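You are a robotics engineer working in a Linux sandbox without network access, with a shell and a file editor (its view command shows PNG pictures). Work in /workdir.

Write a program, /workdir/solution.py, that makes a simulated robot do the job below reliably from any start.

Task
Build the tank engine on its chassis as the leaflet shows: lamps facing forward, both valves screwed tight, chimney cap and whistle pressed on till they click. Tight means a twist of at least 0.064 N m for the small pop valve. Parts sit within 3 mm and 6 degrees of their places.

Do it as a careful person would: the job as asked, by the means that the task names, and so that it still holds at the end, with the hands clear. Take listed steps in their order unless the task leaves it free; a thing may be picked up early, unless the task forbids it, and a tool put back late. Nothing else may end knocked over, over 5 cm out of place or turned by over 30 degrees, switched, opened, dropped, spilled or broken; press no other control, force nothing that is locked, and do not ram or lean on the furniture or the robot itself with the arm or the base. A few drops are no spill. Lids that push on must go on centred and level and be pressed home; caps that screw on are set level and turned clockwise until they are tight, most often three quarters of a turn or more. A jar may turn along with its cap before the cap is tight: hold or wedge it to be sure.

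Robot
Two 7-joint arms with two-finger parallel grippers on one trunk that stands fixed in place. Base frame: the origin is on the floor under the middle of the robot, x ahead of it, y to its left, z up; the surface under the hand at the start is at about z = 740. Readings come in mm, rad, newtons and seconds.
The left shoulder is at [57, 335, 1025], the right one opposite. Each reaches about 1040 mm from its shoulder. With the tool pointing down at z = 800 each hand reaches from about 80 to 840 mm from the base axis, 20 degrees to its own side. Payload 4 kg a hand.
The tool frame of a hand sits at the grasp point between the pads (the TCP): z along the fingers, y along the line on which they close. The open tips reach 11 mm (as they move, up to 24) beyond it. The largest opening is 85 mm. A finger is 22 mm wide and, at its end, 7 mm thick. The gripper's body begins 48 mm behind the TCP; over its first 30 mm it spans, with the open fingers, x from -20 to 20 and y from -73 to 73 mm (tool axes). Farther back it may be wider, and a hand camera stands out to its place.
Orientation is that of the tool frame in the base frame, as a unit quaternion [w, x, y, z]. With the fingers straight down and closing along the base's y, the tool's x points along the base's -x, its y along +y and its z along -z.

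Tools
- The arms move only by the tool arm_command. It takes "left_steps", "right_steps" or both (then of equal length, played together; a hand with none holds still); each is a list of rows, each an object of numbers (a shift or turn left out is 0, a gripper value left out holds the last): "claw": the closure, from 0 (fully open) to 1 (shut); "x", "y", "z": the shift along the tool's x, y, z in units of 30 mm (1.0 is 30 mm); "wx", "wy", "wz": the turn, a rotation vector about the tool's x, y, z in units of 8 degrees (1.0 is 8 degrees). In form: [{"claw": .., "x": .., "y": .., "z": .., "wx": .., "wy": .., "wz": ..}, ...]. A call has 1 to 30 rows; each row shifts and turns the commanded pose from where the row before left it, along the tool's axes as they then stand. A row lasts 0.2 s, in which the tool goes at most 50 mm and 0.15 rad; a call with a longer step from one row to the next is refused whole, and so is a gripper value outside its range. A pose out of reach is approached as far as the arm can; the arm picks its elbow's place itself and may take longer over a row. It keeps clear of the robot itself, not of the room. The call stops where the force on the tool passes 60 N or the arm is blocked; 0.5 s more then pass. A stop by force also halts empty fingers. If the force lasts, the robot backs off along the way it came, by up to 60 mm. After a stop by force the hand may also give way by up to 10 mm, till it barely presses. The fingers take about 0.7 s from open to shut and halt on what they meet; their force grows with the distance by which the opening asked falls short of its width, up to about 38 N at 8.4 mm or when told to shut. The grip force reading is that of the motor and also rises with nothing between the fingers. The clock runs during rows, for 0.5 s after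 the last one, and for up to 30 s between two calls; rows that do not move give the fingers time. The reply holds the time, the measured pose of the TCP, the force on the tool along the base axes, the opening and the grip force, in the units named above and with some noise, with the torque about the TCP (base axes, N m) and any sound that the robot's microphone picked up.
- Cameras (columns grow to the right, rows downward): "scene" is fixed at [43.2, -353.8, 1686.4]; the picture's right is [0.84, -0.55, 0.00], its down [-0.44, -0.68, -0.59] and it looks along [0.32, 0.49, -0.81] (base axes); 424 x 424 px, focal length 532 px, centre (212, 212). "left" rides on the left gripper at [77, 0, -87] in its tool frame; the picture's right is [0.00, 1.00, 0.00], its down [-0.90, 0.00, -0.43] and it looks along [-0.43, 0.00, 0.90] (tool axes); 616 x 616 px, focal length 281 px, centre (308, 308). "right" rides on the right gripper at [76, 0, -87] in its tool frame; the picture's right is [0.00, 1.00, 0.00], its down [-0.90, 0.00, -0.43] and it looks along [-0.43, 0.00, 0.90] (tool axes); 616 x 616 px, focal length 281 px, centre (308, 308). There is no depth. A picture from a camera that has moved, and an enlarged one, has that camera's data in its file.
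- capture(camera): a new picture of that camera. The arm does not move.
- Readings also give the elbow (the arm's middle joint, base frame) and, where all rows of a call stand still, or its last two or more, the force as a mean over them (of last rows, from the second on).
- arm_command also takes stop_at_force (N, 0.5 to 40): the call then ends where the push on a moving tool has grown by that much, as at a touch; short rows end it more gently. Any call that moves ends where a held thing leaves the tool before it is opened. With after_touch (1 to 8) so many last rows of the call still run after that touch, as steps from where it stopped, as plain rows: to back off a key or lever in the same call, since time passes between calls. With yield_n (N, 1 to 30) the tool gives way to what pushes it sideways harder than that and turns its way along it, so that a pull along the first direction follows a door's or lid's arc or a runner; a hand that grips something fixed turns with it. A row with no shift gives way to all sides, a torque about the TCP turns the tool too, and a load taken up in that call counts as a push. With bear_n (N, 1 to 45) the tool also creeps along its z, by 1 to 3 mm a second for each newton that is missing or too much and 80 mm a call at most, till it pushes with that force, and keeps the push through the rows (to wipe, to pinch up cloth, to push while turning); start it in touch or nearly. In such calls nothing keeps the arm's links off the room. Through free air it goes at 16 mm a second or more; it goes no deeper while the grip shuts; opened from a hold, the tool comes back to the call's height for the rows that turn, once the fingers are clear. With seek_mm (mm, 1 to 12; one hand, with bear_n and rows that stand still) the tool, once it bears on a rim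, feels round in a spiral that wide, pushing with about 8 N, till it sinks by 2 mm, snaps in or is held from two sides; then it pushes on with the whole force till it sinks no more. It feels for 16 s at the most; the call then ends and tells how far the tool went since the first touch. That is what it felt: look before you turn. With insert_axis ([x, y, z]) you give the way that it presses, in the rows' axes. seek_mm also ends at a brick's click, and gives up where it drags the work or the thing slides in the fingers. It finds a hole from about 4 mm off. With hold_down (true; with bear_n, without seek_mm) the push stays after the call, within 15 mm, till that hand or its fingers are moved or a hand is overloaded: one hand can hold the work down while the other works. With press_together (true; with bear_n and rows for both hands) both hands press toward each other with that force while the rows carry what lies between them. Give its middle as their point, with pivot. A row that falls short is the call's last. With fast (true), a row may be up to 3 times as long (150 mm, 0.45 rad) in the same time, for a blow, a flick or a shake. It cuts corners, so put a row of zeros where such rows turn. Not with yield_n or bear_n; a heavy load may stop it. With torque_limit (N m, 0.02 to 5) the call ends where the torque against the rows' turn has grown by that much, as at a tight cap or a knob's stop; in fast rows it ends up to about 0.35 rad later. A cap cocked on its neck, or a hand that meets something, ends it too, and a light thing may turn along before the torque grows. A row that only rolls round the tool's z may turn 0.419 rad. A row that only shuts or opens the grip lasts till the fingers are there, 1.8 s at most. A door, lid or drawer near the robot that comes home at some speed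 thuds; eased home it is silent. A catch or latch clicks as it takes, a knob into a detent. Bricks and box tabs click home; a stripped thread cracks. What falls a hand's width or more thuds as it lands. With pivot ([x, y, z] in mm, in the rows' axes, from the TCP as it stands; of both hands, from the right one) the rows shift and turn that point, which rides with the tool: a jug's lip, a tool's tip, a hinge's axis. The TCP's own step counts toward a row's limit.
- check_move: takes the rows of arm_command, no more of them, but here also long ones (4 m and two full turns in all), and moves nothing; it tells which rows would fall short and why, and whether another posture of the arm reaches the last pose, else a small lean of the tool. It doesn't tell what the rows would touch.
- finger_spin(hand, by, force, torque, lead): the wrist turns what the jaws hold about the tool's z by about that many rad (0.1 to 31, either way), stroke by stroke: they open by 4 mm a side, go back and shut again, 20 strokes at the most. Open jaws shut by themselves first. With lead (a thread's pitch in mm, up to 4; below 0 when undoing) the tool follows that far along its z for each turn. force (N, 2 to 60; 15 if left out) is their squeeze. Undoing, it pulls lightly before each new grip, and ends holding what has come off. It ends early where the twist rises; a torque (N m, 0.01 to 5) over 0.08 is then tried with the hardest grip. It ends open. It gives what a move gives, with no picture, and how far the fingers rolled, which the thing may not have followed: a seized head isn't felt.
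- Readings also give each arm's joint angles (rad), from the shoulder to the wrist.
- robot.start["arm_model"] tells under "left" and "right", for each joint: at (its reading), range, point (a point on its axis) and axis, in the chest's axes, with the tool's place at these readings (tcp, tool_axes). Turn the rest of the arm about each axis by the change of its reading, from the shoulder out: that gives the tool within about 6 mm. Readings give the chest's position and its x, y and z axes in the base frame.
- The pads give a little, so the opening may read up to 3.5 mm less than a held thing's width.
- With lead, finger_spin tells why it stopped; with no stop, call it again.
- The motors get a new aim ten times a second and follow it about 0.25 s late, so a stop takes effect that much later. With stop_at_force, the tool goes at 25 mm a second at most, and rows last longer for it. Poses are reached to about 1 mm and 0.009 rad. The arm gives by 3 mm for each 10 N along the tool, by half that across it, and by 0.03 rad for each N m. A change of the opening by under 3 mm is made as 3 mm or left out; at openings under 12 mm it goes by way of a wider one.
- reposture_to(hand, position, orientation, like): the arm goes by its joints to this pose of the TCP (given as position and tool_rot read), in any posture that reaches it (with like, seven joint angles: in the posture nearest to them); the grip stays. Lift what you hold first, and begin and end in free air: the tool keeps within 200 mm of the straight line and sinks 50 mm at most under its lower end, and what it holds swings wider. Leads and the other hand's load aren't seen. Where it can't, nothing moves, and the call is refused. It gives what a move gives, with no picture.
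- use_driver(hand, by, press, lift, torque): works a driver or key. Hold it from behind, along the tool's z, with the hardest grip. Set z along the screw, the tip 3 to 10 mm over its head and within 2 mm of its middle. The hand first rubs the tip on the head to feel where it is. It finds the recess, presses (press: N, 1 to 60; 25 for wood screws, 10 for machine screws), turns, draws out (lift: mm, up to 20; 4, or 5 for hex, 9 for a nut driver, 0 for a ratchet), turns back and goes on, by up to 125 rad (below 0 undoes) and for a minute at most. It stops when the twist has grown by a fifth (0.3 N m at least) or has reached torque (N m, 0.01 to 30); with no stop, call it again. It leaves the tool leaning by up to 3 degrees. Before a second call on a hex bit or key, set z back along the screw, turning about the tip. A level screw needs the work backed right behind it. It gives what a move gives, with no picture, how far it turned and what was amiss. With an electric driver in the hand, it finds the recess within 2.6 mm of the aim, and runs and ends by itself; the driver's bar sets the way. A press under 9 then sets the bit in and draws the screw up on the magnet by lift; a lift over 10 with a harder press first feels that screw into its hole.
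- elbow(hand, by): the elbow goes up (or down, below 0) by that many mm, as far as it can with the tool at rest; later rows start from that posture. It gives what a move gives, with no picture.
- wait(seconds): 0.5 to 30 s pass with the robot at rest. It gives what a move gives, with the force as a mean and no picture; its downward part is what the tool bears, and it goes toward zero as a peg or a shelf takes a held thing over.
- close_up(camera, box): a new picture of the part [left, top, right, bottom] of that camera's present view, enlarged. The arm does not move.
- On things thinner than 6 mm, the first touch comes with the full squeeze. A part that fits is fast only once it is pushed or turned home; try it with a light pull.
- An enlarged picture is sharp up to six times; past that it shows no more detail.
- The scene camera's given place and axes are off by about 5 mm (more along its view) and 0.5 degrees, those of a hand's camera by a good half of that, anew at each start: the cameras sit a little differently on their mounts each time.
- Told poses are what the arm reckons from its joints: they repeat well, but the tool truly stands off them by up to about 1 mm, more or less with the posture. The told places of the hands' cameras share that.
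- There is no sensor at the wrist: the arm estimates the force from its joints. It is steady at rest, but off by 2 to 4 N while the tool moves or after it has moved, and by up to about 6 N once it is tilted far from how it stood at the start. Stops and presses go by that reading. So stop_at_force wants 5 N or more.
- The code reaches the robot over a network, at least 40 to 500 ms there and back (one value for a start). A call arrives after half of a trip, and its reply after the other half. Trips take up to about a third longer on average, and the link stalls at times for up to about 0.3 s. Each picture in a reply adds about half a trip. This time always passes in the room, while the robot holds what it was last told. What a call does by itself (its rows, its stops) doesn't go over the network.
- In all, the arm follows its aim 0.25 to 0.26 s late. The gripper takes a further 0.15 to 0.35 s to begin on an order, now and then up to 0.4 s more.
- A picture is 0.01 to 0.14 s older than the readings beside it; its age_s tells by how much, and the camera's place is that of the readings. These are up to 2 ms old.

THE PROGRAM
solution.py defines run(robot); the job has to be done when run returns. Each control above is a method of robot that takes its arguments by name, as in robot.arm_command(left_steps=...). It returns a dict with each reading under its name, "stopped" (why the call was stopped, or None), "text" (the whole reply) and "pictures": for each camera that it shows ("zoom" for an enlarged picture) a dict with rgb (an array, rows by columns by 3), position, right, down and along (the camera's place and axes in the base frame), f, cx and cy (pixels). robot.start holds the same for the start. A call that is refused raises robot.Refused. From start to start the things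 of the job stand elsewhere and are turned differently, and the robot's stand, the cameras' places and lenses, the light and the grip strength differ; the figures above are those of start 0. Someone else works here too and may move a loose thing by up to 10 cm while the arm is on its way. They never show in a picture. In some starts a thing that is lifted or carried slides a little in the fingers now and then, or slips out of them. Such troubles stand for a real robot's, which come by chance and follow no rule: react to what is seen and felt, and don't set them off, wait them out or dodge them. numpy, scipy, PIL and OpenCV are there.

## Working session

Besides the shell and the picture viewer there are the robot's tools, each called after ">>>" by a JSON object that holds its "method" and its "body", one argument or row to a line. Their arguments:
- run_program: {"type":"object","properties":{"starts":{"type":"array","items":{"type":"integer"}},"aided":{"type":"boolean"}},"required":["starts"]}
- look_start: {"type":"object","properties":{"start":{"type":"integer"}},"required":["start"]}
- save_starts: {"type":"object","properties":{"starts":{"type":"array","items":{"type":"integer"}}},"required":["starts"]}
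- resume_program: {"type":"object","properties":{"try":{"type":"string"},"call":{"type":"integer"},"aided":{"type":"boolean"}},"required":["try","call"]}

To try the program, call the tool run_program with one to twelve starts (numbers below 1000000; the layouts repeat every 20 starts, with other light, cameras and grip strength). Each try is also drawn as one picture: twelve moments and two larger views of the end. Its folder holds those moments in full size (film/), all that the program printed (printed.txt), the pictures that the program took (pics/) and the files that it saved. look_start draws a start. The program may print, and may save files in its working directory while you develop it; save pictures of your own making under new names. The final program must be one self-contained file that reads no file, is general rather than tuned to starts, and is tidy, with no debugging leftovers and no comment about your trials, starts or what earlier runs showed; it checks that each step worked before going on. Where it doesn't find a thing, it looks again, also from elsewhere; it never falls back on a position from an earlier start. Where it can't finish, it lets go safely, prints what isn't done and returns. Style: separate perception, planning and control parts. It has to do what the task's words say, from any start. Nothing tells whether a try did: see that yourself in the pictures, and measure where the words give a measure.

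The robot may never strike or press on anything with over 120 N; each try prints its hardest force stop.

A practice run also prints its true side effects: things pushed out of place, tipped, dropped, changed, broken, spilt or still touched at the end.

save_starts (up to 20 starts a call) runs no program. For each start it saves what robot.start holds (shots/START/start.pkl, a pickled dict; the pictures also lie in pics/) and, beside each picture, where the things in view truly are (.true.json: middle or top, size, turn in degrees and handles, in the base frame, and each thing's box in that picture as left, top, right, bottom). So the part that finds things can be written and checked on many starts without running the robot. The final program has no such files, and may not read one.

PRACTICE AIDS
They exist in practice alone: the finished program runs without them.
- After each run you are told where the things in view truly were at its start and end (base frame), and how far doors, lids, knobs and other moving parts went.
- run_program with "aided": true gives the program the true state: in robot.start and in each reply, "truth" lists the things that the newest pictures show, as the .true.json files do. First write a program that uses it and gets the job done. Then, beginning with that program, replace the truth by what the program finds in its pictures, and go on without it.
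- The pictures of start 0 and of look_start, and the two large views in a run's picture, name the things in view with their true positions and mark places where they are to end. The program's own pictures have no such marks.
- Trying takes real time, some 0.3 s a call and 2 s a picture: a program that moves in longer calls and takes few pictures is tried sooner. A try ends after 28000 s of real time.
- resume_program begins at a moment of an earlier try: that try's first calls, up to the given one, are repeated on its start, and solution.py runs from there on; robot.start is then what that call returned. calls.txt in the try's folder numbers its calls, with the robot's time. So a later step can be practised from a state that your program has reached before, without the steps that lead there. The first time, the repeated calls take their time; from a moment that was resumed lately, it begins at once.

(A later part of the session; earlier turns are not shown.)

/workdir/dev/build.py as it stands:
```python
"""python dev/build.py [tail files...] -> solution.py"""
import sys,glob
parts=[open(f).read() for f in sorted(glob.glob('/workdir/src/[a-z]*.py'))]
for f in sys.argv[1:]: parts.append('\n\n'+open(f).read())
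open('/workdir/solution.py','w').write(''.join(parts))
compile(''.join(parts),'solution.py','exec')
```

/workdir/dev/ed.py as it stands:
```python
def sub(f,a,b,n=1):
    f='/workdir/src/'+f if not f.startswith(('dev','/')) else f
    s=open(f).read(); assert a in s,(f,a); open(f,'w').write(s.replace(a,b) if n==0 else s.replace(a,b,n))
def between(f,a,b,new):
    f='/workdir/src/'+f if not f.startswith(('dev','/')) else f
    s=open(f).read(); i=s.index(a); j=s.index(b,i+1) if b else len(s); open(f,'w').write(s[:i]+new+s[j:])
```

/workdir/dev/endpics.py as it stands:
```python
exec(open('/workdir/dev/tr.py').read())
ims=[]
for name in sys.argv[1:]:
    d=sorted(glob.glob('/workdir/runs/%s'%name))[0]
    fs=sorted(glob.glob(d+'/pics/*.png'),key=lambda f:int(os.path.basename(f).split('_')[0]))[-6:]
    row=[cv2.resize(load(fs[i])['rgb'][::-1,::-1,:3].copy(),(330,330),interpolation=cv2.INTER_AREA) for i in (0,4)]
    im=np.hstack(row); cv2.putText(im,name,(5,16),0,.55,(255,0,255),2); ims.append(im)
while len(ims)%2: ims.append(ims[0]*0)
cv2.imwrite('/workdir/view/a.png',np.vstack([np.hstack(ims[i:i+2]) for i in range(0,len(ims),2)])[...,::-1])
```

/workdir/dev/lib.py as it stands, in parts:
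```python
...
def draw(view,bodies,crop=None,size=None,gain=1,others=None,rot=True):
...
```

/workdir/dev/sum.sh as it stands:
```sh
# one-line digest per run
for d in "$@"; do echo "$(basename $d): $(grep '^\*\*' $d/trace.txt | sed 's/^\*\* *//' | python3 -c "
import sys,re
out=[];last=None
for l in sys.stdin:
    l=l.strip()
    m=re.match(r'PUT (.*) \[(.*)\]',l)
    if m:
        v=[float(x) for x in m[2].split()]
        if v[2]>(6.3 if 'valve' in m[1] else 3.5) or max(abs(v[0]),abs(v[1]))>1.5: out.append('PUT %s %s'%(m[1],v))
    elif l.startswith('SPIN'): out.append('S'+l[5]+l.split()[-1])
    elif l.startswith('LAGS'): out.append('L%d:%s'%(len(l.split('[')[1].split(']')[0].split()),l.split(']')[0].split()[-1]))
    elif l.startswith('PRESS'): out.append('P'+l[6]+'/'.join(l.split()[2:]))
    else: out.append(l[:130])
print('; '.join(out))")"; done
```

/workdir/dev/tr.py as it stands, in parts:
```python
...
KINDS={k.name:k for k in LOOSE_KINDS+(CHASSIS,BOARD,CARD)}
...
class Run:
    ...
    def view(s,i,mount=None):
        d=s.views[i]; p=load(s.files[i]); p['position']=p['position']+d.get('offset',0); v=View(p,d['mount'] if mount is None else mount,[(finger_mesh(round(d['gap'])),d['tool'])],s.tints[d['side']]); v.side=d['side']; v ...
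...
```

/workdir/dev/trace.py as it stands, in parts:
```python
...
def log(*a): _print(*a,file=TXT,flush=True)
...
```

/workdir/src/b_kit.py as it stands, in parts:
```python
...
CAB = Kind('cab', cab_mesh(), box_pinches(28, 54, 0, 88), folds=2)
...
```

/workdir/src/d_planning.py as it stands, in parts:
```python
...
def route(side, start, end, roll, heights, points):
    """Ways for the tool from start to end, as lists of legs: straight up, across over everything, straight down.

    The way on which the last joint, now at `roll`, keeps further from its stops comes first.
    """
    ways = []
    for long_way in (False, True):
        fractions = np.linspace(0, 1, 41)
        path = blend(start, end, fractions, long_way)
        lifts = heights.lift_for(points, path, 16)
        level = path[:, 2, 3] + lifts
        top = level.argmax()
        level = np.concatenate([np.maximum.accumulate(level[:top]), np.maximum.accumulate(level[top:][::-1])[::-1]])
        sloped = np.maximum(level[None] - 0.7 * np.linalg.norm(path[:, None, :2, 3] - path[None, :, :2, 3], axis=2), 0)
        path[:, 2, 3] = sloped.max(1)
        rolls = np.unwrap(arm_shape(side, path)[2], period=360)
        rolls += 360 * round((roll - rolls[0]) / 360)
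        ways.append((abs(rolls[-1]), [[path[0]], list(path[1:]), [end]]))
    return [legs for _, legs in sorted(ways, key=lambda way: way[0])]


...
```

```bash
cd /workdir; awk '/== .*bunker/{f++} /== .*coal/{f=0} f>=1' runs/026_start7/trace.txt | grep -v "  read\|  pres\|  fine" | cut -c1-200 | head -90
```

```text
== [15] bunker  call 438
  plan bunker left cost 3 w 44.0 take[2 p4.0 yaw -90 lean 0] leave[0 p4.0 yaw -180 lean 0] tip [-0.0 0.0 35.0] to [415 344 847] 1.4s
   #440 arm_ r n16  t1010 [339.8 -554.3 1078.3] F [2 -3 1] q[-0.2 0.1 0.5 1.6 -0.1 1.4 0.8] g 45.6 0.2  
   #444 arm_ l n10  t1014 [569.6 523.5 891.6] F [0 2 1] q[-0.2 0.7 0.3 1.4 -0.2 1.1 -1.1] g 52.0 0.1  
   #445 arm_ l n9 stop=8.0 t1016 [570.1 523.7 851.0] F [-0 1 2] q g 52.0 0.1  
  fit[124] confirm bunker [88] at [570.0 523.8 748.5] d [-0.1 -0.1 -0.2] [-0.1 0.1 -0.0] sup 0.51 n345 
   #447 arm_ l n1  t1019 [570.5 523.9 851.6] F [-0 1 1] q g 52.0 0.1  
   #448 arm_ l n8 stop=8.0 t1021 [570.5 524.0 820.0] F [1 1 1] q g 52.0 0.1  
   #449 arm_ l n3 stop=8.0 t1023 [570.5 524.1 811.7] F [2 2 2] q g 52.0 0.0  
   #450 arm_ l n2 stop=8.0 t1024 [570.5 524.1 805.3] F [0 2 1] q g 52.0 0.0  
  fit[125] confirm bunker [89] at [570.0 523.5 748.2] d [-0.1 -0.2 -0.3] [-0.2 0.0 0.0] sup 0.46 n349 
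   #452 arm_ l n1  t1027 [570.2 524.3 805.4] F [1 2 1] q g 44.0 22.0  
   #454 arm_ l n18  t1029 [570.0 523.4 900.2] F [-1 2 2] q[-0.2 0.7 0.3 1.4 -0.2 1.1 -1.1] g 34.0 0.0 row 5: the held thing left the tool 
** bunker: the bunker slipped out of the fingers
   #456 arm_ l n3  t1031 [569.8 523.3 932.9] F [-0 2 -2] q g 34.0 0.1  
   #457 arm_ l n20  t1036 [474.2 654.3 964.9] F [2 3 -2] q[-1.1 0.7 -0.5 1.3 -0.1 1.3 1.7] g 85.2 0.0  
   #460 arm_ l n7  t1039 [412.8 562.6 965.5] F [1 4 0] q[-1.2 0.3 -0.4 1.9 -0.3 0.8 1.2] g 85.2 0.1  
   #463 arm_ l n17  t1045 [615.3 366.9 965.1] F [-0 2 -0] q[0.4 0.8 0.6 1.1 -0.1 1.4 -1.8] g 85.2 0.1  
find[3] views [90, 92] of 1 NOT [] leads [] 6s
== [16] bunker  call 464
  plan bunker left cost 3 w 44.0 take[2 p4.0 yaw -90 lean 0] leave[0 p4.0 yaw -180 lean 0] tip [-0.0 -0.0 35.0] to [415 344 847] 0.1s
   #468 arm_ l n7  t1058 [566.8 524.1 862.0] F [2 3 0] q[-0.2 0.7 0.4 1.4 -0.3 1.0 -1.0] g 52.0 0.0  
   #469 arm_ l n3 stop=8.0 t1060 [566.8 523.9 850.0] F [0 3 2] q g 52.0 0.1  
  fit[128] confirm bunker [93] at [566.8 523.3 748.4] d [-0.1 -0.1 -0.3] [-0.1 0.1 -0.1] sup 0.50 n345 
   #471 arm_ l n1  t1062 [566.9 524.0 850.3] F [1 3 1] q g 52.0 0.1  
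   #472 arm_ l n8 stop=8.0 t1065 [567.2 523.4 819.5] F [0 3 1] q g 52.0 0.1  
   #473 arm_ l n3 stop=8.0 t1066 [567.0 523.5 810.7] F [-0 2 0] q g 52.0 0.1  
   #474 arm_ l n2 stop=8.0 t1068 [567.2 524.2 805.4] F [-1 2 -0] q g 52.0 0.0  
  fit[129] confirm bunker [94] at [566.5 523.4 748.4] d [-0.1 -0.1 -0.2] [-0.2 0.0 0.0] sup 0.45 n350 
   #476 arm_ l n1  t1070 [567.0 524.0 805.9] F [0 2 -1] q g 44.0 21.5  
   #478 arm_ l n18  t1072 [566.6 523.9 899.4] F [0 1 -1] q[-0.2 0.7 0.4 1.4 -0.3 1.1 -1.0] g 34.0 0.0 row 5: the held thing left the tool 
** bunker: the bunker slipped out of the fingers
   #480 arm_ l n3  t1074 [566.6 523.8 932.0] F [-1 2 -0] q g 34.0 0.0  
   #481 arm_ l n15  t1078 [406.8 553.9 965.9] F [1 2 -0] q[-1.0 0.2 -0.2 2.0 -0.4 0.8 1.3] g 85.2 0.0  
   #484 arm_ l n9  t1082 [460.4 401.2 965.2] F [1 4 -1] q[0.4 0.2 0.4 2.0 0.4 0.7 -1.1] g 84.8 0.0  
find[4] views [95, 96] of 1 NOT [] leads [] 3s
== [17] bunker  call 485
  plan bunker left cost 3 w 44.0 take[2 p4.0 yaw -90 lean 0] leave[0 p4.0 yaw -180 lean 0] tip [0.0 0.0 35.0] to [415 344 847] 0.1s
   #489 arm_ l n9  t1091 [565.4 522.7 861.1] F [-1 3 0] q[-0.2 0.7 0.3 1.4 -0.3 1.0 -1.0] g 52.0 0.0  
   #490 arm_ l n3 stop=8.0 t1092 [566.0 522.4 849.2] F [0 4 2] q g 52.0 0.1  
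  fit[132] confirm bunker [97] at [565.9 522.6 748.4] d [-0.1 -0.1 -0.3] [-0.2 0.1 -0.0] sup 0.50 n343 
   #492 arm_ l n1  t1094 [566.1 522.7 849.3] F [0 3 0] q g 52.0 0.1  
   #493 arm_ l n8 stop=8.0 t1096 [565.5 523.0 819.0] F [1 2 2] q g 52.0 0.1  
   #494 arm_ l n2 stop=8.0 t1098 [566.3 522.4 811.5] F [3 2 2] q g 52.0 0.0  
   #495 arm_ l n2 stop=8.0 t1099 [566.2 522.8 805.9] F [3 3 2] q g 52.0 0.1  
  fit[133] confirm bunker [98] at [565.9 522.5 748.1] d [-0.0 -0.2 -0.4] [-0.2 0.0 0.0] sup 0.45 n350 
   #497 arm_ l n1  t1102 [566.0 522.8 806.1] F [2 3 1] q g 44.0 21.8  
   #499 arm_ l n18  t1108 [413.9 344.5 916.7] F [1 5 -2] q[-0.1 0.3 -0.1 2.0 0.0 0.9 0.0] g 44.0 21.4  
  fit[134] fitted bunker [99] at [415.0 344.1 858.8] d [1.0 0.1 -0.1] [0.1 -0.4 -0.0] sup 0.42 n350 
  fit[135] fitted bunker [99] at [414.9 344.1 858.5] d [0.9 0.1 -0.4] [0.1 0.3 0.0] sup 0.54 n350 
  fit[136] fitted bunker [99] at [405.3 344.0 858.5] d [1.7 0.0 -1.6] [-0.0 -4.3 -0.6] sup 0.32 n352 
  fit[137] fitted bunker [99] at [423.1 344.3 860.7] d [-1.2 0.2 0.5] [-0.0 2.7 0.2] sup 0.22 n334 
  fit[138] fitted bunker [99] at [414.8 344.1 858.5] d [0.9 0.1 5.5] [0.1 0.3 -0.0] sup 0.53 n349 
  fit[139] fitted bunker [99] at [411.9 343.9 855.4] d [8.2 -0.2 1.2] [0.2 -9.6 -0.4] sup 0.36 n342 
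  fit[140] fitted bunker [99] at [421.7 343.9 854.8] d [-2.7 -0.1 0.6] [-0.0 5.1 -0.1] sup 0.29 n344 
  fit[141] seen_place chassis [99] at [415.7 199.3 749.0] d [0.9 0.4 -0.0] [0.0 0.0 0.2] sup 0.58 n182 
   #501 arm_ l n1  t1109 [414.0 344.1 916.6] F [2 4 -1] q g 44.0 21.4  
   #502 arm_ l n4 stop=8.0 t1111 [413.9 344.2 904.2] F [0 3 0] q g 44.0 21.2  
   #503 arm_ l n2 stop=8.0 t1112 [414.1 344.3 895.8] F [-1 4 0] q g 44.0 21.5  
   #504 arm_ l n2 stop=8.0 t1114 [414.1 344.4 890.4] F [0 4 0] q g 44.0 21.5  
   #505 arm_ l n8 stop=8.0 t1116 [413.7 344.6 878.9] F [1 4 2] q g 44.0 21.2 row 8: TOUCH 
**   PUT bunker [-0.3  0.4 -1.4]
   #506 arm_ l n1  t1118 [413.7 344.5 878.8] F [0 4 1] q g 52.4 0.1  
   #507 arm_ l n3  t1119 [413.9 344.0 924.6] F [1 3 -2] q g 52.4 0.0  
  fit[143] measure bunker [100] at [414.9 344.2 821.4] d [-0.3 -0.1 -0.8] [0.3 0.2 -0.5] sup 0.63 n346 
```

```bash
cd /workdir; awk '/== .*whistle/{f++} /== .*lamp/{f=0} f>=1' runs/026_start12/trace.txt | grep -v "  read\|  pres\|  fine" | sed 's/ arm_ / /; s/ stop=8.0/ s/; s/  */ /g' | cut -c1-170 | head -110
```

```text
== [19] whistle call 535
 plan whistle right cost 86 w 12.6 take[45 p4.0 yaw -119 lean 60] leave[14 p4.0 yaw 45 lean 30] tip [-4.3 -0.0 13.3] to [515 274 935] 1.9s
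 #537 l n11 t1134 [351.8 654.6 1079.6] F [2 -1 2] q[-1.1 0.3 -0.3 1.4 0.1 1.5 1.5] g 30.4 0.0 
 #541 r n30 t1142 [391.4 -314.9 902.4] F [-2 0 2] q[-0.4 0.4 0.3 2.3 -1.1 1.1 -2.3] g 20.9 0.0 
 #542 r n11 t1145 [408.8 -238.2 844.2] F [-2 1 2] q[-0.4 0.8 0.2 2.5 -1.6 1.2 -3.0] g 20.9 0.1 
 fit[144] confirm whistle [105] at [425.6 -207.0 745.5] d [0.0 0.0 0.0] [0.0 -0.0 0.0] sup 0.75 n611 
 #544 r n1 t1148 [409.2 -237.7 843.9] F [-2 2 1] q g 20.9 0.0 
 #545 r n18 s t1152 [409.5 -237.5 775.4] F [-1 1 2] q g 20.9 0.0 
 #546 r n2 s t1153 [409.4 -237.6 768.1] F [-1 1 3] q g 20.9 0.0 
 #547 r n2 s t1155 [409.1 -237.5 761.6] F [-2 -0 3] q g 20.9 0.0 
 fit[145] confirm whistle [106] at [425.9 -206.5 745.9] d [0.0 -0.0 0.2] [0.0 -0.0 -0.1] sup 0.71 n323 
 #549 r n1 t1159 [409.2 -237.7 761.8] F [-2 -0 3] q g 13.3 22.4 
 #551 r n28 t1167 [503.4 261.4 993.8] F [-2 1 2] q[0.6 0.9 -0.9 1.1 -2.2 -1.0 -0.7] g 12.9 22.1 
 fit[146] fitted whistle [107] at [515.6 273.3 959.2] d [1.6 0.3 0.5] [1.2 -2.4 -0.0] sup 0.54 n439 
 fit[147] fitted whistle [107] at [515.0 272.7 959.4] d [1.1 -0.3 0.7] [-0.2 -0.6 -0.0] sup 0.62 n422 
 fit[148] fitted whistle [107] at [516.3 274.0 959.3] d [-1.3 -2.6 -2.1] [-5.2 4.5 -0.1] sup 0.48 n442 
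 fit[149] fitted whistle [107] at [512.9 270.9 959.6] d [2.9 1.8 2.3] [4.0 -4.3 0.0] sup 0.48 n432 
 fit[150] fitted whistle [107] at [513.7 271.5 953.3] d [-0.3 -1.5 0.6] [-1.8 0.9 -0.0] sup 0.32 n472 
 fit[151] fitted whistle [107] at [517.0 274.7 959.1] d [-0.6 -1.9 3.8] [-3.2 2.5 -0.1] sup 0.41 n452 
 fit[152] fitted whistle [107] at [508.5 266.6 954.0] d [-1.5 -2.5 2.6] [-3.8 3.3 0.1] sup 0.28 n474 
 fit[153] seen_place roof [107] at [515.1 292.8 901.9] d [0.1 -0.9 -0.2] [-0.1 -0.0 0.1] sup 0.70 n521 
 #553 r n1 t1169 [503.5 261.8 993.2] F [-2 2 2] q g 12.9 22.1 
 #554 r n4 s t1170 [504.2 261.7 981.7] F [-2 1 2] q g 12.9 22.4 
 #555 r n2 s t1172 [503.8 261.8 973.5] F [-2 2 2] q g 12.9 22.9 
 #556 r n2 s t1173 [504.3 261.6 968.8] F [-2 1 2] q g 12.9 22.3 
 #557 r n9 s t1176 [504.0 261.7 964.2] F [-2 0 4] q g 12.9 22.2 row 7: TOUCH 
 #558 r n6 stop=14.0 t1178 [506.2 262.8 963.2] F [-3 0 12] q g 12.9 22.4 
** PUT whistle [1.8 1.1 6. ]
 #559 r n2 t1179 [505.8 261.5 967.0] F [-1 2 -0] q g 12.9 22.2 
 #560 r n1 t1180 [506.1 262.9 966.6] F [-2 1 0] q g 12.9 22.4 
 #561 r n1 s t1181 [505.7 262.9 968.0] F [-2 1 -0] q g 12.9 22.5 
 #562 r n8 s t1183 [505.8 262.5 963.3] F [-2 1 2] q g 12.9 22.6 row 7: TOUCH 
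 #563 r n6 stop=14.0 t1186 [505.3 262.6 962.8] F [-2 -0 12] q g 12.9 22.5 
** PUT whistle [0.9 0.9 5.6]
 #564 r n2 t1187 [504.6 262.0 967.1] F [-2 1 -0] q g 12.9 22.5 
 #565 r n1 t1188 [503.8 260.6 967.5] F [-2 2 -0] q g 12.9 22.6 
 #566 r n1 s t1189 [503.9 260.5 967.4] F [-2 1 -0] q g 12.9 22.5 
 #567 r n8 s t1192 [503.1 260.9 963.1] F [-2 1 2] q g 12.9 22.1 row 7: TOUCH 
 #568 r n6 stop=14.0 t1194 [504.3 261.1 963.0] F [-4 -2 11] q g 12.9 21.9 
** PUT whistle [-0.1 -0.6 5.8]
 #569 r n2 t1195 [502.7 260.9 968.4] F [-2 1 -1] q g 12.9 22.5 
 #570 r n4 t1197 [504.8 261.7 994.8] F [-3 0 0] q g 12.9 22.6 
 fit[154] fitted whistle [108] at [515.8 273.7 959.7] d [2.0 1.4 0.7] [3.7 -4.0 -0.1] sup 0.44 n503 
 fit[155] fitted whistle [108] at [512.7 270.6 961.9] d [-1.1 -1.7 2.9] [-5.0 4.9 0.1] sup 0.69 n504 
 fit[156] fitted whistle [108] at [516.7 274.6 961.3] d [-0.8 -1.4 0.0] [-3.0 2.8 0.0] sup 0.48 n510 
 fit[157] fitted whistle [108] at [512.4 270.4 961.9] d [2.6 2.0 4.0] [3.6 -3.9 -0.0] sup 0.69 n509 
 fit[158] fitted whistle [108] at [513.5 271.8 951.3] d [-0.3 -0.5 -1.7] [0.1 -0.2 -0.0] sup 0.31 n484 
 fit[159] fitted whistle [108] at [519.0 276.9 958.5] d [1.5 0.9 3.1] [2.6 -3.0 -0.1] sup 0.40 n501 
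 fit[160] fitted whistle [108] at [512.3 270.4 950.7] d [2.5 2.0 -1.2] [4.3 -4.7 -0.0] sup 0.27 n477 
 fit[161] seen_place roof [108] at [514.6 292.8 901.9] d [-0.4 -0.9 -0.2] [-0.1 -0.0 0.3] sup 0.72 n513 
 #572 r n4 t1200 [502.6 260.1 989.6] F [-2 1 2] q g 12.9 22.3 
 fit[162] fitted whistle [109] at [515.2 272.8 959.5] d [0.5 0.2 0.2] [0.3 -0.2 -0.0] sup 0.64 n411 
 fit[163] seen_place roof [109] at [514.4 292.3 901.9] d [-0.6 -1.4 -0.2] [-0.1 -0.0 0.3] sup 0.70 n500 
 #574 r n1 t1202 [501.7 259.5 990.4] F [-2 0 1] q g 12.9 22.7 
 #575 r n4 s t1204 [502.1 259.3 976.4] F [-2 0 3] q g 12.9 22.6 
 #576 r n2 s t1205 [501.5 259.9 969.3] F [-3 1 3] q g 12.9 22.8 
 #577 r n2 s t1206 [502.6 260.3 963.1] F [-3 1 2] q g 12.9 22.3 
 #578 r n9 s t1209 [501.5 259.9 959.7] F [-2 0 4] q g 12.9 22.4 row 8: TOUCH 
 #579 r n7 stop=14.0 t1211 [501.7 260.1 959.3] F [-4 -1 15] q g 12.9 22.2 
** PUT whistle [-0.3 0.3 7.3]
 #580 r n2 t1213 [502.7 259.3 961.4] F [-3 0 2] q g 12.9 22.2 
 #581 r n1 t1214 [502.9 260.8 960.7] F [-3 1 2] q g 12.9 22.6 
 #582 r n1 s t1215 [503.0 260.8 963.3] F [-2 1 1] q g 12.9 22.7 
 #583 r n9 s t1218 [502.8 260.7 952.6] F [-3 0 8] q g 12.9 22.2 
** PUT whistle [0.8 0.9 0.6]
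 #584 r n1 t1220 [502.7 260.5 952.6] F [-2 1 2] q g 20.9 0.1 
 #585 r n3 t1222 [502.4 259.7 991.4] F [-2 1 1] q g 20.9 0.0 
 fit[165] measure whistle [110] at [513.7 271.8 922.8] d [-0.2 -0.0 -1.0] [0.1 -0.1 -0.0] sup 0.80 n293 
== [20] whistle call 586
 #588 r n3 t1226 [502.4 260.2 1037.9] F [-1 2 1] q g 20.9 0.0 
 #589 repo r n0 like=[0.4 0.7 -0.8 1.2 -1.6 -0.4 -0.8] t1229 [631.3 253.1 1234.4] F [-3 2 3] q[0.4 0.6 -0.8 1.2 -1.6 -0.3 -0.7] g 20.9 0.1 
 #590 repo r n0 like=[0.2 0.5 -0.7 1.3 -1.0 0.2 -0.8] t1232 [590.3 215.8 1296.3] F [-2 2 3] q[0.2 0.5 -0.7 1.3 -1.0 0.2 -0.7] g 20.9 0.0 
 #591 repo r n0 like=[-0.3 0.3 -0.4 1.5 -0.5 0.8 -0.8] t1236 [645.2 -177.6 1143.9] F [-3 2 2] q[-0.3 0.3 -0.4 1.5 -0.5 0.8 -0.7] g 20.9 0.1 
 #592 repo r n0 like=[-0.7 0.1 0.0 1.6 0.0 1.4 -0.8] t1238 [335.7 -554.7 1077.4] F [-0 2 2] q[-0.7 0.1 0.0 1.6 -0.0 1.4 -0.8] g 20.9 0.0 
 #594 l n11 t1243 [514.4 272.0 1013.3] F [-0 -1 -1] q[-0.3 0.5 -0.6 1.5 0.3 1.3 1.2] g 45.2 0.1 
 fit[166] measure whistle [111] at [513.8 272.2 923.0] d [-0.6 -0.5 1.1] [-0.2 0.1 0.0] sup 0.74 n355 
 #596 l n1 t1245 [514.3 272.4 1013.7] F [-0 -1 -1] q g 0.0 21.7 
 #597 l n1 t1246 [513.5 272.0 1013.5] F [0 -1 -1] q g 0.0 22.0 
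 #598 l n6 s t1249 [513.3 272.2 989.6] F [0 -1 -1] q g 0.0 21.3 
 #599 l n3 s t1250 [513.4 272.5 981.0] F [1 -1 1] q g 0.0 21.7 
 #600 l n2 s t1251 [513.9 271.8 975.1] F [-0 -1 0] q g 0.0 22.0 
 #601 l n7 s t1254 [513.5 271.4 969.9] F [0 -1 2] q g 0.0 21.4 row 7: TOUCH 
 #602 l n10 bear=40.0 t1257 [514.6 271.4 968.3] F [-7 1 40] q g 0.0 16.6 {'heard': 'snap'}
 #603 l n9 t1259 [514.8 271.4 1007.6] F [1 -1 0] q[-0.3 0.5 -0.6 1.5 0.3 1.3 1.2] g 0.0 21.9 
** PRESS True 1 0.8
 #604 l n1 t1261 [514.7 271.6 1007.2] F [1 -1 0] q g 44.8 0.0 
 fit[168] measure whistle [112] at [513.9 272.1 922.5] d [-0.0 -0.5 0.5] [-0.3 0.1 0.0] sup 0.76 n334 
```

```bash
cd /workdir; cat > /tmp/e3.py <<'E'
exec(open('/workdir/dev/ed.py').read())
sub('d_planning.py','''    return [legs for _, legs in sorted(ways, key=lambda way: way[0])]''','''    ways.sort(key=lambda way: way[0])
    return [legs for final_roll, legs in ways if final_roll < 200 or legs is ways[0][1]]''')
sub('d_planning.py','''    The way on which the last joint, now at `roll`, keeps further from its stops comes first.''','''    The way on which the last joint, now at `roll`, keeps further from its stops comes first. The other counts if it may be possible.''')
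E
python /tmp/e3.py; python dev/build.py dev/trace.py
```

```text
(no output)
```

>>> {"method": "run_program", "body": {
  "starts": [30,34,35,36,37,38,39,20]
}}

```text
start 30: the program ran to its end; ended at 1943 s after 1014 calls; force stops 0; side effects: none; picture: runs/027_start30/film.png
truly, at the start (base frame, mm): engine chassis middle [365.0, 100.0, 789.0], turned -90.0 degrees; side tank middle [318.0, 400.0, 772.0], turned -90.0 degrees; filler lid middle [370.0, 308.0, 755.0], turned 94.0 degrees; small sandbox middle [477.0, -17.0, 759.0], turned -113.0 degrees; engine headlamp middle [264.0, -128.0, 758.0], turned -90.0 degrees; side tank middle [378.0, 400.0, 772.0], turned -90.0 degrees; filler lid middle [322.0, 311.0, 755.0], turned 93.0 degrees; small sandbox middle [314.0, -185.0, 759.0], turned -148.0 degrees; engine headlamp middle [478.0, -127.0, 758.0], turned -146.0 degrees; smokebox middle [484.0, -186.0, 792.0], turned -16.0 degrees; engine boiler middle [505.0, 106.0, 795.0], turned -90.0 degrees; chimney middle [538.0, -176.0, 767.0], turned 7.0 degrees; brass dome cover middle [375.0, -205.0, 763.0], turned -90.0 degrees; coal bunker middle [520.0, 425.0, 774.0], turned 0.0 degrees; coal load middle [442.0, 412.0, 758.0], turned 0.0 degrees; engine cab middle [534.0, 294.0, 793.0], turned -112.0 degrees
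truly, at the end (base frame, mm): engine chassis middle [365.0, 100.0, 789.0], turned -90.0 degrees; side tank middle [324.0, 100.0, 845.0], turned -90.0 degrees; filler lid middle [324.0, 56.0, 868.0], turned -152.0 degrees; small sandbox middle [321.0, -16.0, 832.0], turned 90.0 degrees; engine headlamp middle [407.0, -62.0, 831.0], turned -90.0 degrees; side tank middle [407.0, 100.0, 845.0], turned -90.0 degrees; filler lid middle [407.0, 56.0, 868.0], turned 8.0 degrees; small sandbox middle [409.0, -16.0, 832.0], turned 90.0 degrees; engine headlamp middle [323.0, -61.0, 831.0], turned -90.0 degrees; smokebox middle [366.0, -25.0, 865.0], turned -90.0 degrees; engine boiler middle [365.0, 81.0, 868.0], turned -90.0 degrees; chimney middle [365.0, -25.0, 916.0], turned 43.0 degrees; brass dome cover middle [365.0, 55.0, 910.0], turned -108.0 degrees; coal bunker middle [365.0, 245.0, 847.0], turned -90.0 degrees; coal load middle [365.0, 244.0, 874.0], turned 90.0 degrees; engine cab middle [365.0, 193.0, 866.0], turned -90.0 degrees
#191 rear valve: the valve slipped out of the fingers
#271 front valve: the right arm cannot get there
#320 front valve: the valve is not where it was
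#448 right filler lid: the filler lid is not where it was
#525 dome cover: the dome cover slipped out of the fingers
#721 whistle: the right arm cannot take the planned grip
#722 whistle: the left arm cannot take the planned grip
#902 The cab is not on its seat.
#957 whistle: the roof is not as it should be
#1012 Not done: dev limit at whistle

start 34: the program ran to its end; ended at 1773 s after 841 calls; force stops 0; side effects: none; picture: runs/027_start34/film.png
truly, at the start (base frame, mm): engine chassis middle [515.0, 200.0, 789.0], turned -90.0 degrees; side tank middle [468.0, 500.0, 772.0], turned -90.0 degrees; filler lid middle [414.0, 530.0, 755.0], turned -90.0 degrees; small sandbox middle [411.0, -62.0, 759.0], turned 109.0 degrees; engine headlamp middle [455.0, -80.0, 758.0], turned -168.0 degrees; side tank middle [528.0, 500.0, 772.0], turned -90.0 degrees; filler lid middle [428.0, 485.0, 755.0], turned -57.0 degrees; small sandbox middle [464.0, -119.0, 759.0], turned -177.0 degrees; engine headlamp middle [430.0, 12.0, 758.0], turned -120.0 degrees; smokebox middle [589.0, -73.0, 792.0], turned -29.0 degrees; engine boiler middle [630.0, 225.0, 795.0], turned -98.0 degrees; chimney middle [422.0, -124.0, 767.0], turned -154.0 degrees; brass dome cover middle [412.0, 140.0, 763.0], turned -51.0 degrees; coal bunker middle [670.0, 525.0, 774.0], turned 0.0 degrees; coal load middle [590.0, 457.0, 758.0], turned 24.0 degrees; engine cab middle [671.0, 378.0, 793.0], turned 0.0 degrees
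truly, at the end (base frame, mm): engine chassis middle [515.0, 200.0, 789.0], turned -90.0 degrees; side tank middle [473.0, 200.0, 845.0], turned -90.0 degrees; small sandbox middle [560.0, 84.0, 832.0], turned 90.0 degrees; engine headlamp middle [474.0, 38.0, 831.0], turned -90.0 degrees; side tank middle [558.0, 201.0, 845.0], turned -90.0 degrees; filler lid middle [473.0, 156.0, 868.0], turned -71.0 degrees; small sandbox middle [471.0, 84.0, 832.0], turned -90.0 degrees; engine headlamp middle [558.0, 38.0, 831.0], turned -90.0 degrees; smokebox middle [515.0, 75.0, 865.0], turned -90.0 degrees; engine boiler middle [516.0, 181.0, 868.0], turned -90.0 degrees; chimney middle [515.0, 75.0, 916.0], turned -142.0 degrees; brass dome cover middle [516.0, 156.0, 910.0], turned 63.0 degrees; coal bunker middle [515.0, 345.0, 847.0], turned -90.0 degrees; coal load middle [516.0, 344.0, 874.0], turned 90.0 degrees; engine cab middle [516.0, 293.0, 866.0], turned -90.0 degrees; cab roof middle [516.0, 294.0, 917.0], turned -90.0 degrees
#366 dome cover: the dome cover slipped out of the fingers
#505 bunker: the bunker slipped out of the fingers
#571 cab: the cab slipped out of the fingers
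#583 cab: the cab lies otherwise than it seemed
#664 whistle: the whistle is not where it was
#841 The engine is built.

start 35: the program ran to its end; ended at 1993 s after 886 calls; force stops 0; side effects: none; picture: runs/027_start35/film.png
truly, at the start (base frame, mm): engine chassis middle [415.0, 200.0, 789.0], turned -90.0 degrees; side tank middle [368.0, 500.0, 772.0], turned -90.0 degrees; filler lid middle [314.0, 530.0, 755.0], turned -90.0 degrees; small sandbox middle [512.0, 76.0, 759.0], turned -102.0 degrees; engine headlamp middle [330.0, -58.0, 758.0], turned 8.0 degrees; side tank middle [428.0, 500.0, 772.0], turned -90.0 degrees; filler lid middle [484.0, 416.0, 755.0], turned 40.0 degrees; small sandbox middle [365.0, -100.0, 759.0], turned -90.0 degrees; engine headlamp middle [467.0, -36.0, 758.0], turned 21.0 degrees; smokebox middle [520.0, -54.0, 792.0], turned -90.0 degrees; engine boiler middle [555.0, 206.0, 795.0], turned -90.0 degrees; chimney middle [510.0, 19.0, 767.0], turned -98.0 degrees; brass dome cover middle [588.0, -78.0, 763.0], turned -98.0 degrees; coal bunker middle [570.0, 525.0, 774.0], turned 0.0 degrees; coal load middle [492.0, 512.0, 758.0], turned 0.0 degrees; engine cab middle [571.0, 378.0, 793.0], turned 0.0 degrees
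truly, at the end (base frame, mm): engine chassis middle [415.0, 200.0, 789.0], turned -90.0 degrees; side tank middle [373.0, 200.0, 845.0], turned -90.0 degrees; filler lid middle [372.0, 156.0, 868.0], turned -120.0 degrees; small sandbox middle [460.0, 84.0, 832.0], turned -90.0 degrees; engine headlamp middle [457.0, 38.0, 831.0], turned -90.0 degrees; side tank middle [457.0, 200.0, 845.0], turned -90.0 degrees; filler lid middle [457.0, 155.0, 868.0], turned 17.0 degrees; small sandbox middle [371.0, 84.0, 832.0], turned 90.0 degrees; engine headlamp middle [373.0, 39.0, 831.0], turned -90.0 degrees; smokebox middle [415.0, 75.0, 865.0], turned -90.0 degrees; engine boiler middle [415.0, 180.0, 868.0], turned -90.0 degrees; chimney middle [416.0, 75.0, 916.0], turned -39.0 degrees; brass dome cover middle [415.0, 154.0, 910.0], turned -66.0 degrees; coal bunker middle [416.0, 345.0, 847.0], turned -90.0 degrees; coal load middle [415.0, 344.0, 874.0], turned -90.0 degrees; engine cab middle [415.0, 293.0, 866.0], turned 90.0 degrees
#412 chimney cap: the left arm cannot take the planned grip
#753 The cab is not on its seat.
#803 cab: no grip is free for the cab
#884 Not done: dev limit at cab

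start 36: the program ran to its end; ended at 1347 s after 741 calls; force stops 0; side effects: none; picture: runs/027_start36/film.png
truly, at the start (base frame, mm): engine chassis middle [465.0, 250.0, 789.0], turned -90.0 degrees; side tank middle [418.0, 550.0, 772.0], turned -90.0 degrees; filler lid middle [376.0, 571.0, 755.0], turned -39.0 degrees; small sandbox middle [373.0, 126.0, 759.0], turned 118.0 degrees; engine headlamp middle [546.0, -6.0, 758.0], turned -69.0 degrees; side tank middle [478.0, 550.0, 772.0], turned -90.0 degrees; filler lid middle [364.0, 525.0, 755.0], turned -90.0 degrees; small sandbox middle [398.0, -45.0, 759.0], turned 85.0 degrees; engine headlamp middle [633.0, 135.0, 758.0], turned -7.0 degrees; smokebox middle [604.0, 27.0, 792.0], turned -166.0 degrees; engine boiler middle [605.0, 256.0, 795.0], turned -90.0 degrees; chimney middle [461.0, 26.0, 767.0], turned 75.0 degrees; brass dome cover middle [507.0, -4.0, 763.0], turned 94.0 degrees; coal bunker middle [620.0, 575.0, 774.0], turned 0.0 degrees; coal load middle [542.0, 562.0, 758.0], turned 0.0 degrees; engine cab middle [621.0, 428.0, 793.0], turned 0.0 degrees
truly, at the end (base frame, mm): engine chassis middle [465.0, 250.0, 789.0], turned -90.0 degrees; side tank middle [424.0, 250.0, 845.0], turned -90.0 degrees; filler lid middle [507.0, 206.0, 868.0], turned -78.0 degrees; small sandbox middle [510.0, 134.0, 832.0], turned -90.0 degrees; engine headlamp middle [507.0, 88.0, 831.0], turned -90.0 degrees; side tank middle [508.0, 250.0, 845.0], turned -90.0 degrees; filler lid middle [424.0, 206.0, 868.0], turned -120.0 degrees; small sandbox middle [422.0, 134.0, 832.0], turned -90.0 degrees; engine headlamp middle [424.0, 89.0, 831.0], turned -90.0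 degrees; smokebox middle [466.0, 125.0, 865.0], turned -90.0 degrees; engine boiler middle [465.0, 231.0, 868.0], turned -90.0 degrees; chimney middle [466.0, 125.0, 916.0], turned 117.0 degrees; brass dome cover middle [466.0, 205.0, 910.0], turned 93.0 degrees; coal bunker middle [466.0, 395.0, 847.0], turned -90.0 degrees; coal load middle [466.0, 395.0, 874.0], turned -90.0 degrees; engine cab middle [466.0, 343.0, 866.0], turned -90.0 degrees
#530 whistle: the whistle has moved
#561 whistle: the fingers did not close on the whistle
#741 The engine is built.

start 37: the program ran to its end; ended at 1477 s after 779 calls; force stops 0; side effects: none; picture: runs/027_start37/film.png
truly, at the start (base frame, mm): engine chassis middle [515.0, 200.0, 789.0], turned -90.0 degrees; side tank middle [468.0, 500.0, 772.0], turned -90.0 degrees; filler lid middle [414.0, 530.0, 755.0], turned -90.0 degrees; small sandbox middle [540.0, -72.0, 759.0], turned 142.0 degrees; engine headlamp middle [417.0, 129.0, 758.0], turned -70.0 degrees; side tank middle [528.0, 500.0, 772.0], turned -90.0 degrees; filler lid middle [416.0, 437.0, 755.0], turned -1.0 degrees; small sandbox middle [412.0, 19.0, 759.0], turned 19.0 degrees; engine headlamp middle [601.0, 97.0, 758.0], turned 158.0 degrees; smokebox middle [626.0, -18.0, 792.0], turned -5.0 degrees; engine boiler middle [655.0, 206.0, 795.0], turned -90.0 degrees; chimney middle [631.0, -85.0, 767.0], turned -32.0 degrees; brass dome cover middle [493.0, -105.0, 763.0], turned 20.0 degrees; coal bunker middle [670.0, 525.0, 774.0], turned 0.0 degrees; coal load middle [592.0, 512.0, 758.0], turned 0.0 degrees; engine cab middle [671.0, 378.0, 793.0], turned 0.0 degrees
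truly, at the end (base frame, mm): engine chassis middle [515.0, 200.0, 789.0], turned -90.0 degrees; side tank middle [473.0, 200.0, 845.0], turned -90.0 degrees; filler lid middle [557.0, 156.0, 868.0], turned -121.0 degrees; small sandbox middle [560.0, 84.0, 832.0], turned -90.0 degrees; engine headlamp middle [473.0, 39.0, 831.0], turned -90.0 degrees; side tank middle [558.0, 201.0, 845.0], turned -90.0 degrees; filler lid middle [474.0, 156.0, 868.0], turned -10.0 degrees; small sandbox middle [471.0, 85.0, 832.0], turned -90.0 degrees; engine headlamp middle [557.0, 39.0, 831.0], turned -90.0 degrees; smokebox middle [515.0, 75.0, 865.0], turned -90.0 degrees; engine boiler middle [515.0, 181.0, 868.0], turned -90.0 degrees; chimney middle [516.0, 75.0, 916.0], turned -9.0 degrees; brass dome cover middle [515.0, 155.0, 910.0], turned 46.0 degrees; coal bunker middle [515.0, 345.0, 847.0], turned -90.0 degrees; coal load middle [515.0, 346.0, 874.0], turned -90.0 degrees; engine cab middle [516.0, 294.0, 866.0], turned 90.0 degrees
#779 The engine is built.

start 38: the program ran to its end; ended at 1485 s after 773 calls; force stops 0; side effects: none; picture: runs/027_start38/film.png
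truly, at the start (base frame, mm): engine chassis middle [415.0, 200.0, 789.0], turned -90.0 degrees; side tank middle [368.0, 500.0, 772.0], turned -90.0 degrees; filler lid middle [517.0, 436.0, 755.0], turned -59.0 degrees; small sandbox middle [511.0, 29.0, 759.0], turned 12.0 degrees; engine headlamp middle [310.0, 101.0, 758.0], turned -135.0 degrees; side tank middle [428.0, 500.0, 772.0], turned -90.0 degrees; filler lid middle [327.0, 469.0, 755.0], turned 32.0 degrees; small sandbox middle [367.0, -53.0, 759.0], turned 92.0 degrees; engine headlamp middle [333.0, -59.0, 758.0], turned -38.0 degrees; smokebox middle [520.0, -54.0, 792.0], turned -90.0 degrees; engine boiler middle [555.0, 206.0, 795.0], turned -90.0 degrees; chimney middle [573.0, -75.0, 767.0], turned 8.0 degrees; brass dome cover middle [425.0, -105.0, 763.0], turned -90.0 degrees; coal bunker middle [555.0, 524.0, 774.0], turned -171.0 degrees; coal load middle [492.0, 512.0, 758.0], turned 0.0 degrees; engine cab middle [571.0, 378.0, 793.0], turned 0.0 degrees
truly, at the end (base frame, mm): engine chassis middle [415.0, 201.0, 789.0], turned -90.0 degrees; side tank middle [373.0, 200.0, 845.0], turned -90.0 degrees; filler lid middle [374.0, 156.0, 868.0], turned -83.0 degrees; small sandbox middle [371.0, 85.0, 832.0], turned -90.0 degrees; engine headlamp middle [458.0, 38.0, 831.0], turned -90.0 degrees; side tank middle [457.0, 201.0, 845.0], turned -90.0 degrees; filler lid middle [457.0, 157.0, 868.0], turned 7.0 degrees; small sandbox middle [460.0, 84.0, 832.0], turned -90.0 degrees; engine headlamp middle [374.0, 39.0, 831.0], turned -90.0 degrees; smokebox middle [415.0, 75.0, 865.0], turned -90.0 degrees; engine boiler middle [415.0, 181.0, 868.0], turned -90.0 degrees;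 chimney middle [415.0, 75.0, 916.0], turned 37.0 degrees; brass dome cover middle [415.0, 156.0, 910.0], turned -82.0 degrees; coal bunker middle [416.0, 345.0, 847.0], turned 90.0 degrees; coal load middle [416.0, 346.0, 874.0], turned -90.0 degrees; engine cab middle [416.0, 294.0, 866.0], turned 90.0 degrees
#773 The engine is built.

start 39: the program ran to its end; ended at 1374 s after 779 calls; force stops 0; side effects: none; picture: runs/027_start39/film.png
truly, at the start (base frame, mm): engine chassis middle [465.0, 200.0, 789.0], turned -90.0 degrees; side tank middle [422.0, 517.0, 772.0], turned -92.0 degrees; filler lid middle [364.0, 530.0, 755.0], turned -90.0 degrees; small sandbox middle [561.0, -108.0, 759.0], turned -131.0 degrees; engine headlamp middle [366.0, 157.0, 758.0], turned 2.0 degrees; side tank middle [478.0, 500.0, 772.0], turned -90.0 degrees; filler lid middle [375.0, 427.0, 755.0], turned -125.0 degrees; small sandbox middle [415.0, -100.0, 759.0], turned -90.0 degrees; engine headlamp middle [599.0, -93.0, 758.0], turned 89.0 degrees; smokebox middle [526.0, -45.0, 792.0], turned 81.0 degrees; engine boiler middle [605.0, 206.0, 795.0], turned -90.0 degrees; chimney middle [372.0, 68.0, 767.0], turned 153.0 degrees; brass dome cover middle [400.0, -26.0, 763.0], turned 27.0 degrees; coal bunker middle [620.0, 525.0, 774.0], turned 0.0 degrees; coal load middle [534.0, 453.0, 758.0], turned -176.0 degrees; engine cab middle [636.0, 365.0, 793.0], turned -14.0 degrees
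truly, at the end (base frame, mm): engine chassis middle [465.0, 200.0, 789.0], turned -90.0 degrees; side tank middle [423.0, 201.0, 845.0], turned -90.0 degrees; filler lid middle [507.0, 156.0, 868.0], turned -125.0 degrees; small sandbox middle [510.0, 84.0, 832.0], turned 90.0 degrees; engine headlamp middle [423.0, 39.0, 831.0], turned -90.0 degrees; side tank middle [507.0, 200.0, 845.0], turned -90.0 degrees; filler lid middle [423.0, 157.0, 868.0], turned -125.0 degrees; small sandbox middle [422.0, 85.0, 832.0], turned 90.0 degrees; engine headlamp middle [507.0, 38.0, 831.0], turned -90.0 degrees; smokebox middle [465.0, 75.0, 865.0], turned -90.0 degrees; engine boiler middle [465.0, 180.0, 868.0], turned -90.0 degrees; chimney middle [465.0, 74.0, 916.0], turned -110.0 degrees; brass dome cover middle [465.0, 155.0, 910.0], turned 17.0 degrees; coal bunker middle [465.0, 346.0, 847.0], turned -90.0 degrees; coal load middle [465.0, 346.0, 874.0], turned 90.0 degrees; engine cab middle [465.0, 293.0, 866.0], turned -90.0 degrees
#779 The engine is built.

start 20: the program ran to its end; ended at 1613 s after 728 calls; force stops 0; side effects: none; picture: runs/027_start20/film.png
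truly, at the start (base frame, mm): engine chassis middle [382.0, 237.0, 789.0], turned -92.0 degrees; side tank middle [318.0, 500.0, 772.0], turned -90.0 degrees; filler lid middle [281.0, 507.0, 755.0], turned 27.0 degrees; small sandbox middle [451.0, -75.0, 759.0], turned -178.0 degrees; engine headlamp middle [283.0, -10.0, 758.0], turned -73.0 degrees; side tank middle [378.0, 500.0, 772.0], turned -90.0 degrees; filler lid middle [261.0, 438.0, 755.0], turned -39.0 degrees; small sandbox middle [427.0, -2.0, 759.0], turned 169.0 degrees; engine headlamp middle [277.0, 148.0, 758.0], turned -118.0 degrees; smokebox middle [269.0, 65.0, 792.0], turned 84.0 degrees; engine boiler middle [505.0, 206.0, 795.0], turned -90.0 degrees; chimney middle [320.0, -12.0, 767.0], turned -54.0 degrees; brass dome cover middle [540.0, -31.0, 763.0], turned 34.0 degrees; coal bunker middle [520.0, 525.0, 774.0], turned 0.0 degrees; coal load middle [442.0, 512.0, 758.0], turned 0.0 degrees; engine cab middle [521.0, 378.0, 793.0], turned 0.0 degrees
truly, at the end (base frame, mm): engine chassis middle [382.0, 237.0, 789.0], turned -92.0 degrees; side tank middle [424.0, 236.0, 845.0], turned -92.0 degrees; filler lid middle [422.0, 191.0, 868.0], turned -12.0 degrees; small sandbox middle [422.0, 120.0, 832.0], turned -92.0 degrees; engine headlamp middle [419.0, 74.0, 831.0], turned -92.0 degrees; side tank middle [341.0, 239.0, 845.0], turned -92.0 degrees; filler lid middle [339.0, 195.0, 868.0], turned -100.0 degrees; small sandbox middle [334.0, 123.0, 832.0], turned 89.0 degrees; engine headlamp middle [334.0, 77.0, 831.0], turned -91.0 degrees; smokebox middle [378.0, 112.0, 865.0], turned -92.0 degrees; engine boiler middle [381.0, 218.0, 868.0], turned -92.0 degrees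; chimney middle [378.0, 112.0, 916.0], turned -94.0 degrees; brass dome cover middle [381.0, 193.0, 910.0], turned 42.0 degrees; coal bunker middle [387.0, 382.0, 847.0], turned -92.0 degrees; coal load middle [387.0, 382.0, 874.0], turned -92.0 degrees; engine cab middle [386.0, 331.0, 866.0], turned 88.0 degrees
#464 coal: the coal is not where it was
#728 The engine is built.
```

```bash
cd /workdir; bash dev/sum.sh runs/027_start{30,34,35,36,37,38,39,20} | sed 's/leads \[[^;]*;/;/g'; grep -n -B14 "cab is not on its seat" runs/027_start30/trace.txt | grep -v "#" | cut -c1-200;  grep -n -B14 "cab is not on its seat" runs/027_start35/trace.txt | grep -v "#" | cut -c1-200; grep "cab" runs/02[67]*/trace.txt | grep "pres" | awk '{printf "%s ", $NF}'
```

```text
027_start30: rear valve: the valve slipped out of the fingers; SF2.3; ST1.0; L4:3.9; front valve: the right arm cannot get there; front valve: the right arm cannot get there; front valve: the valve is not where it was; SF2.1; ST0.9; L5:4.; right filler lid: the filler lid is not where it was; right filler lid: the filler lid is not where it was; dome cover: the dome cover slipped out of the fingers; PT1/0.9; whistle: the right arm cannot take the planned grip; whistle: the left arm cannot take the planned grip; PT1/1.2; The cab is not on its seat.; whistle: the roof is not as it should be; whistle: the roof is not as it should be; Not done: dev limit at whistle
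027_start34: SF2.0; ST0.4; L4:4.2; SF1.7; ST0.3; L4:4.7; dome cover: the dome cover slipped out of the fingers; PT1/1.2; bunker: the bunker slipped out of the fingers; cab: the cab slipped out of the fingers; cab: the cab lies otherwise than it seemed; cab: the cab lies otherwise than it seemed; whistle: the whistle is not where it was; PT1/1.5; The engine is built.
027_start35: find[1] views [11, 22] of 21 NOT ['cab'] ; SF2.0; ST0.6; L5:5.1; SF2.2; ST1.2; L2:2.5; chimney cap: the left arm cannot take the planned grip; chimney cap: the left arm cannot take the planned grip; chimney cap: the left arm cannot take the planned grip; PT1/1.2; PT1/1.2; The cab is not on its seat.; find[3] views [145, 147] of 4 NOT ['cab', 'rack'] ; cab: no grip is free for the cab; find[5] views [154, 156] of 3 NOT ['cab', 'rack', 'whistle'] ; cab: no grip is free for the cab; find[7] views [160, 162] of 3 NOT ['cab', 'rack', 'whistle'] ; find[9] views [169, 171] of 1 NOT ['whistle'] ; Not done: dev limit at cab
027_start36: find[1] views [11, 22] of 21 NOT ['cab'] ; PUT rear valve [-0.6, -0.4, 8.5]; SF2.3; ST0.5; L4:6.1; SF2.5; ST1.0; L4:4.7; PT1/0.8; whistle: the whistle has moved; whistle: the fingers did not close on the whistle; PT1/1.2; The engine is built.
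027_start37: find[1] views [11, 22] of 21 NOT ['cab'] ; SF1.9; ST0.4; L4:2.9; SF1.8; ST0.9; L4:4.; PT1/1.0; PT1/1.3; The engine is built.
027_start38: find[1] views [11, 22] of 21 NOT ['chimney cap'] ; find[2] views [23, 25] of 1 NOT ['chimney cap'] ; SF2.4; ST0.4; L5:2.8; SF2.2; ST1.0; L4:3.2; PT1/1.1; PT1/0.9; The engine is built.
027_start39: find[1] views [11, 22] of 21 NOT ['chimney cap', 'lamp', 'whistle'] ; find[4] views [29, 31] of 1 NOT ['chimney cap'] ; SF2.3; ST0.3; L4:3.5; SF2.3; ST0.5; L4:5.7; PT1/1.1; PT1/0.4; The engine is built.
027_start20: SF1.3; ST0.2; L4:3.7; SF2.7; ST0.9; L4:4.6; PT1/1.5; coal: the coal is not where it was; PUT coal [0.7, 0.0, 3.9]; PT1/1.1; The engine is built.
1022-  fit[284] measure cab [159, 160, 161] at [364.5 193.8 825.8] d [-0.6 1.7 3.8] [0.6 2.1 0.4] sup 0.22 n641 
1023-  pres astray cab 0.51
1034-  fit[286] measure cab [162, 163, 164] at [364.9 193.3 827.3] d [-0.4 3.4 5.1] [-0.3 0.4 0.5] sup 0.27 n652 
1035-  pres astray cab 0.56
1036:** The cab is not on its seat.
887-  pres astray whistle 0.93
888-  fit[252] measure cab [136, 137, 138] at [414.1 290.1 826.4] d [1.5 -1.3 4.2] [-2.0 -1.8 -0.2] sup 0.27 n638 
889-  pres astray cab 0.59
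898-  fit[253] seen_place chassis [142, 143, 144] at [413.3 199.9 749.1] d [-0.7 0.4 0.0] [-0.0 -0.0 -0.4] sup 0.28 n211 
899-  fit[254] measure cab [142, 143, 144] at [416.1 291.9 829.6] d [2.8 -0.9 7.4] [-1.2 -2.5 0.5] sup 0.20 n771 
900-  pres astray cab 0.47
901:** The cab is not on its seat.
1.34 0.82 1.37 0.52 0.79 1.28 0.95 1.19 0.83 1.34 0.82 1.32 0.95 1.31 0.94 1.22 0.72 1.36 0.51 0.56 0.96 0.98 1.28 0.91 1.29 0.59 0.47 0.61 0.59 1.26 0.61 1.26 0.66 1.10 0.88 1.35 0.87 
```

```bash
cd /workdir; cat > /tmp/t8.py <<'E'
exec(open('/workdir/dev/tr.py').read())
ims=[]
for n,k in (('027_start30',286),('027_start35',254)):
    r=Run(n); l=r.log[k]
    ims.append(np.hstack([draw(r.view(i),[(CAB.mesh,l['start'])],crop=1.7,size=440,others=[(KINDS[m].mesh,T) for m,T in l['others']]) for i in l['views']]))
r=Run('027_start34'); n=len(r.views); ims.append(np.hstack([cv2.resize(r.view(i).rgb[::-1,::-1],(440,440),interpolation=cv2.INTER_AREA) for i in (n-6,n-5,n-4)]))
cv2.imwrite('/workdir/view/a.png',np.vstack(ims)[...,::-1])
E
python /tmp/t8.py
```

```text
(no output)
```

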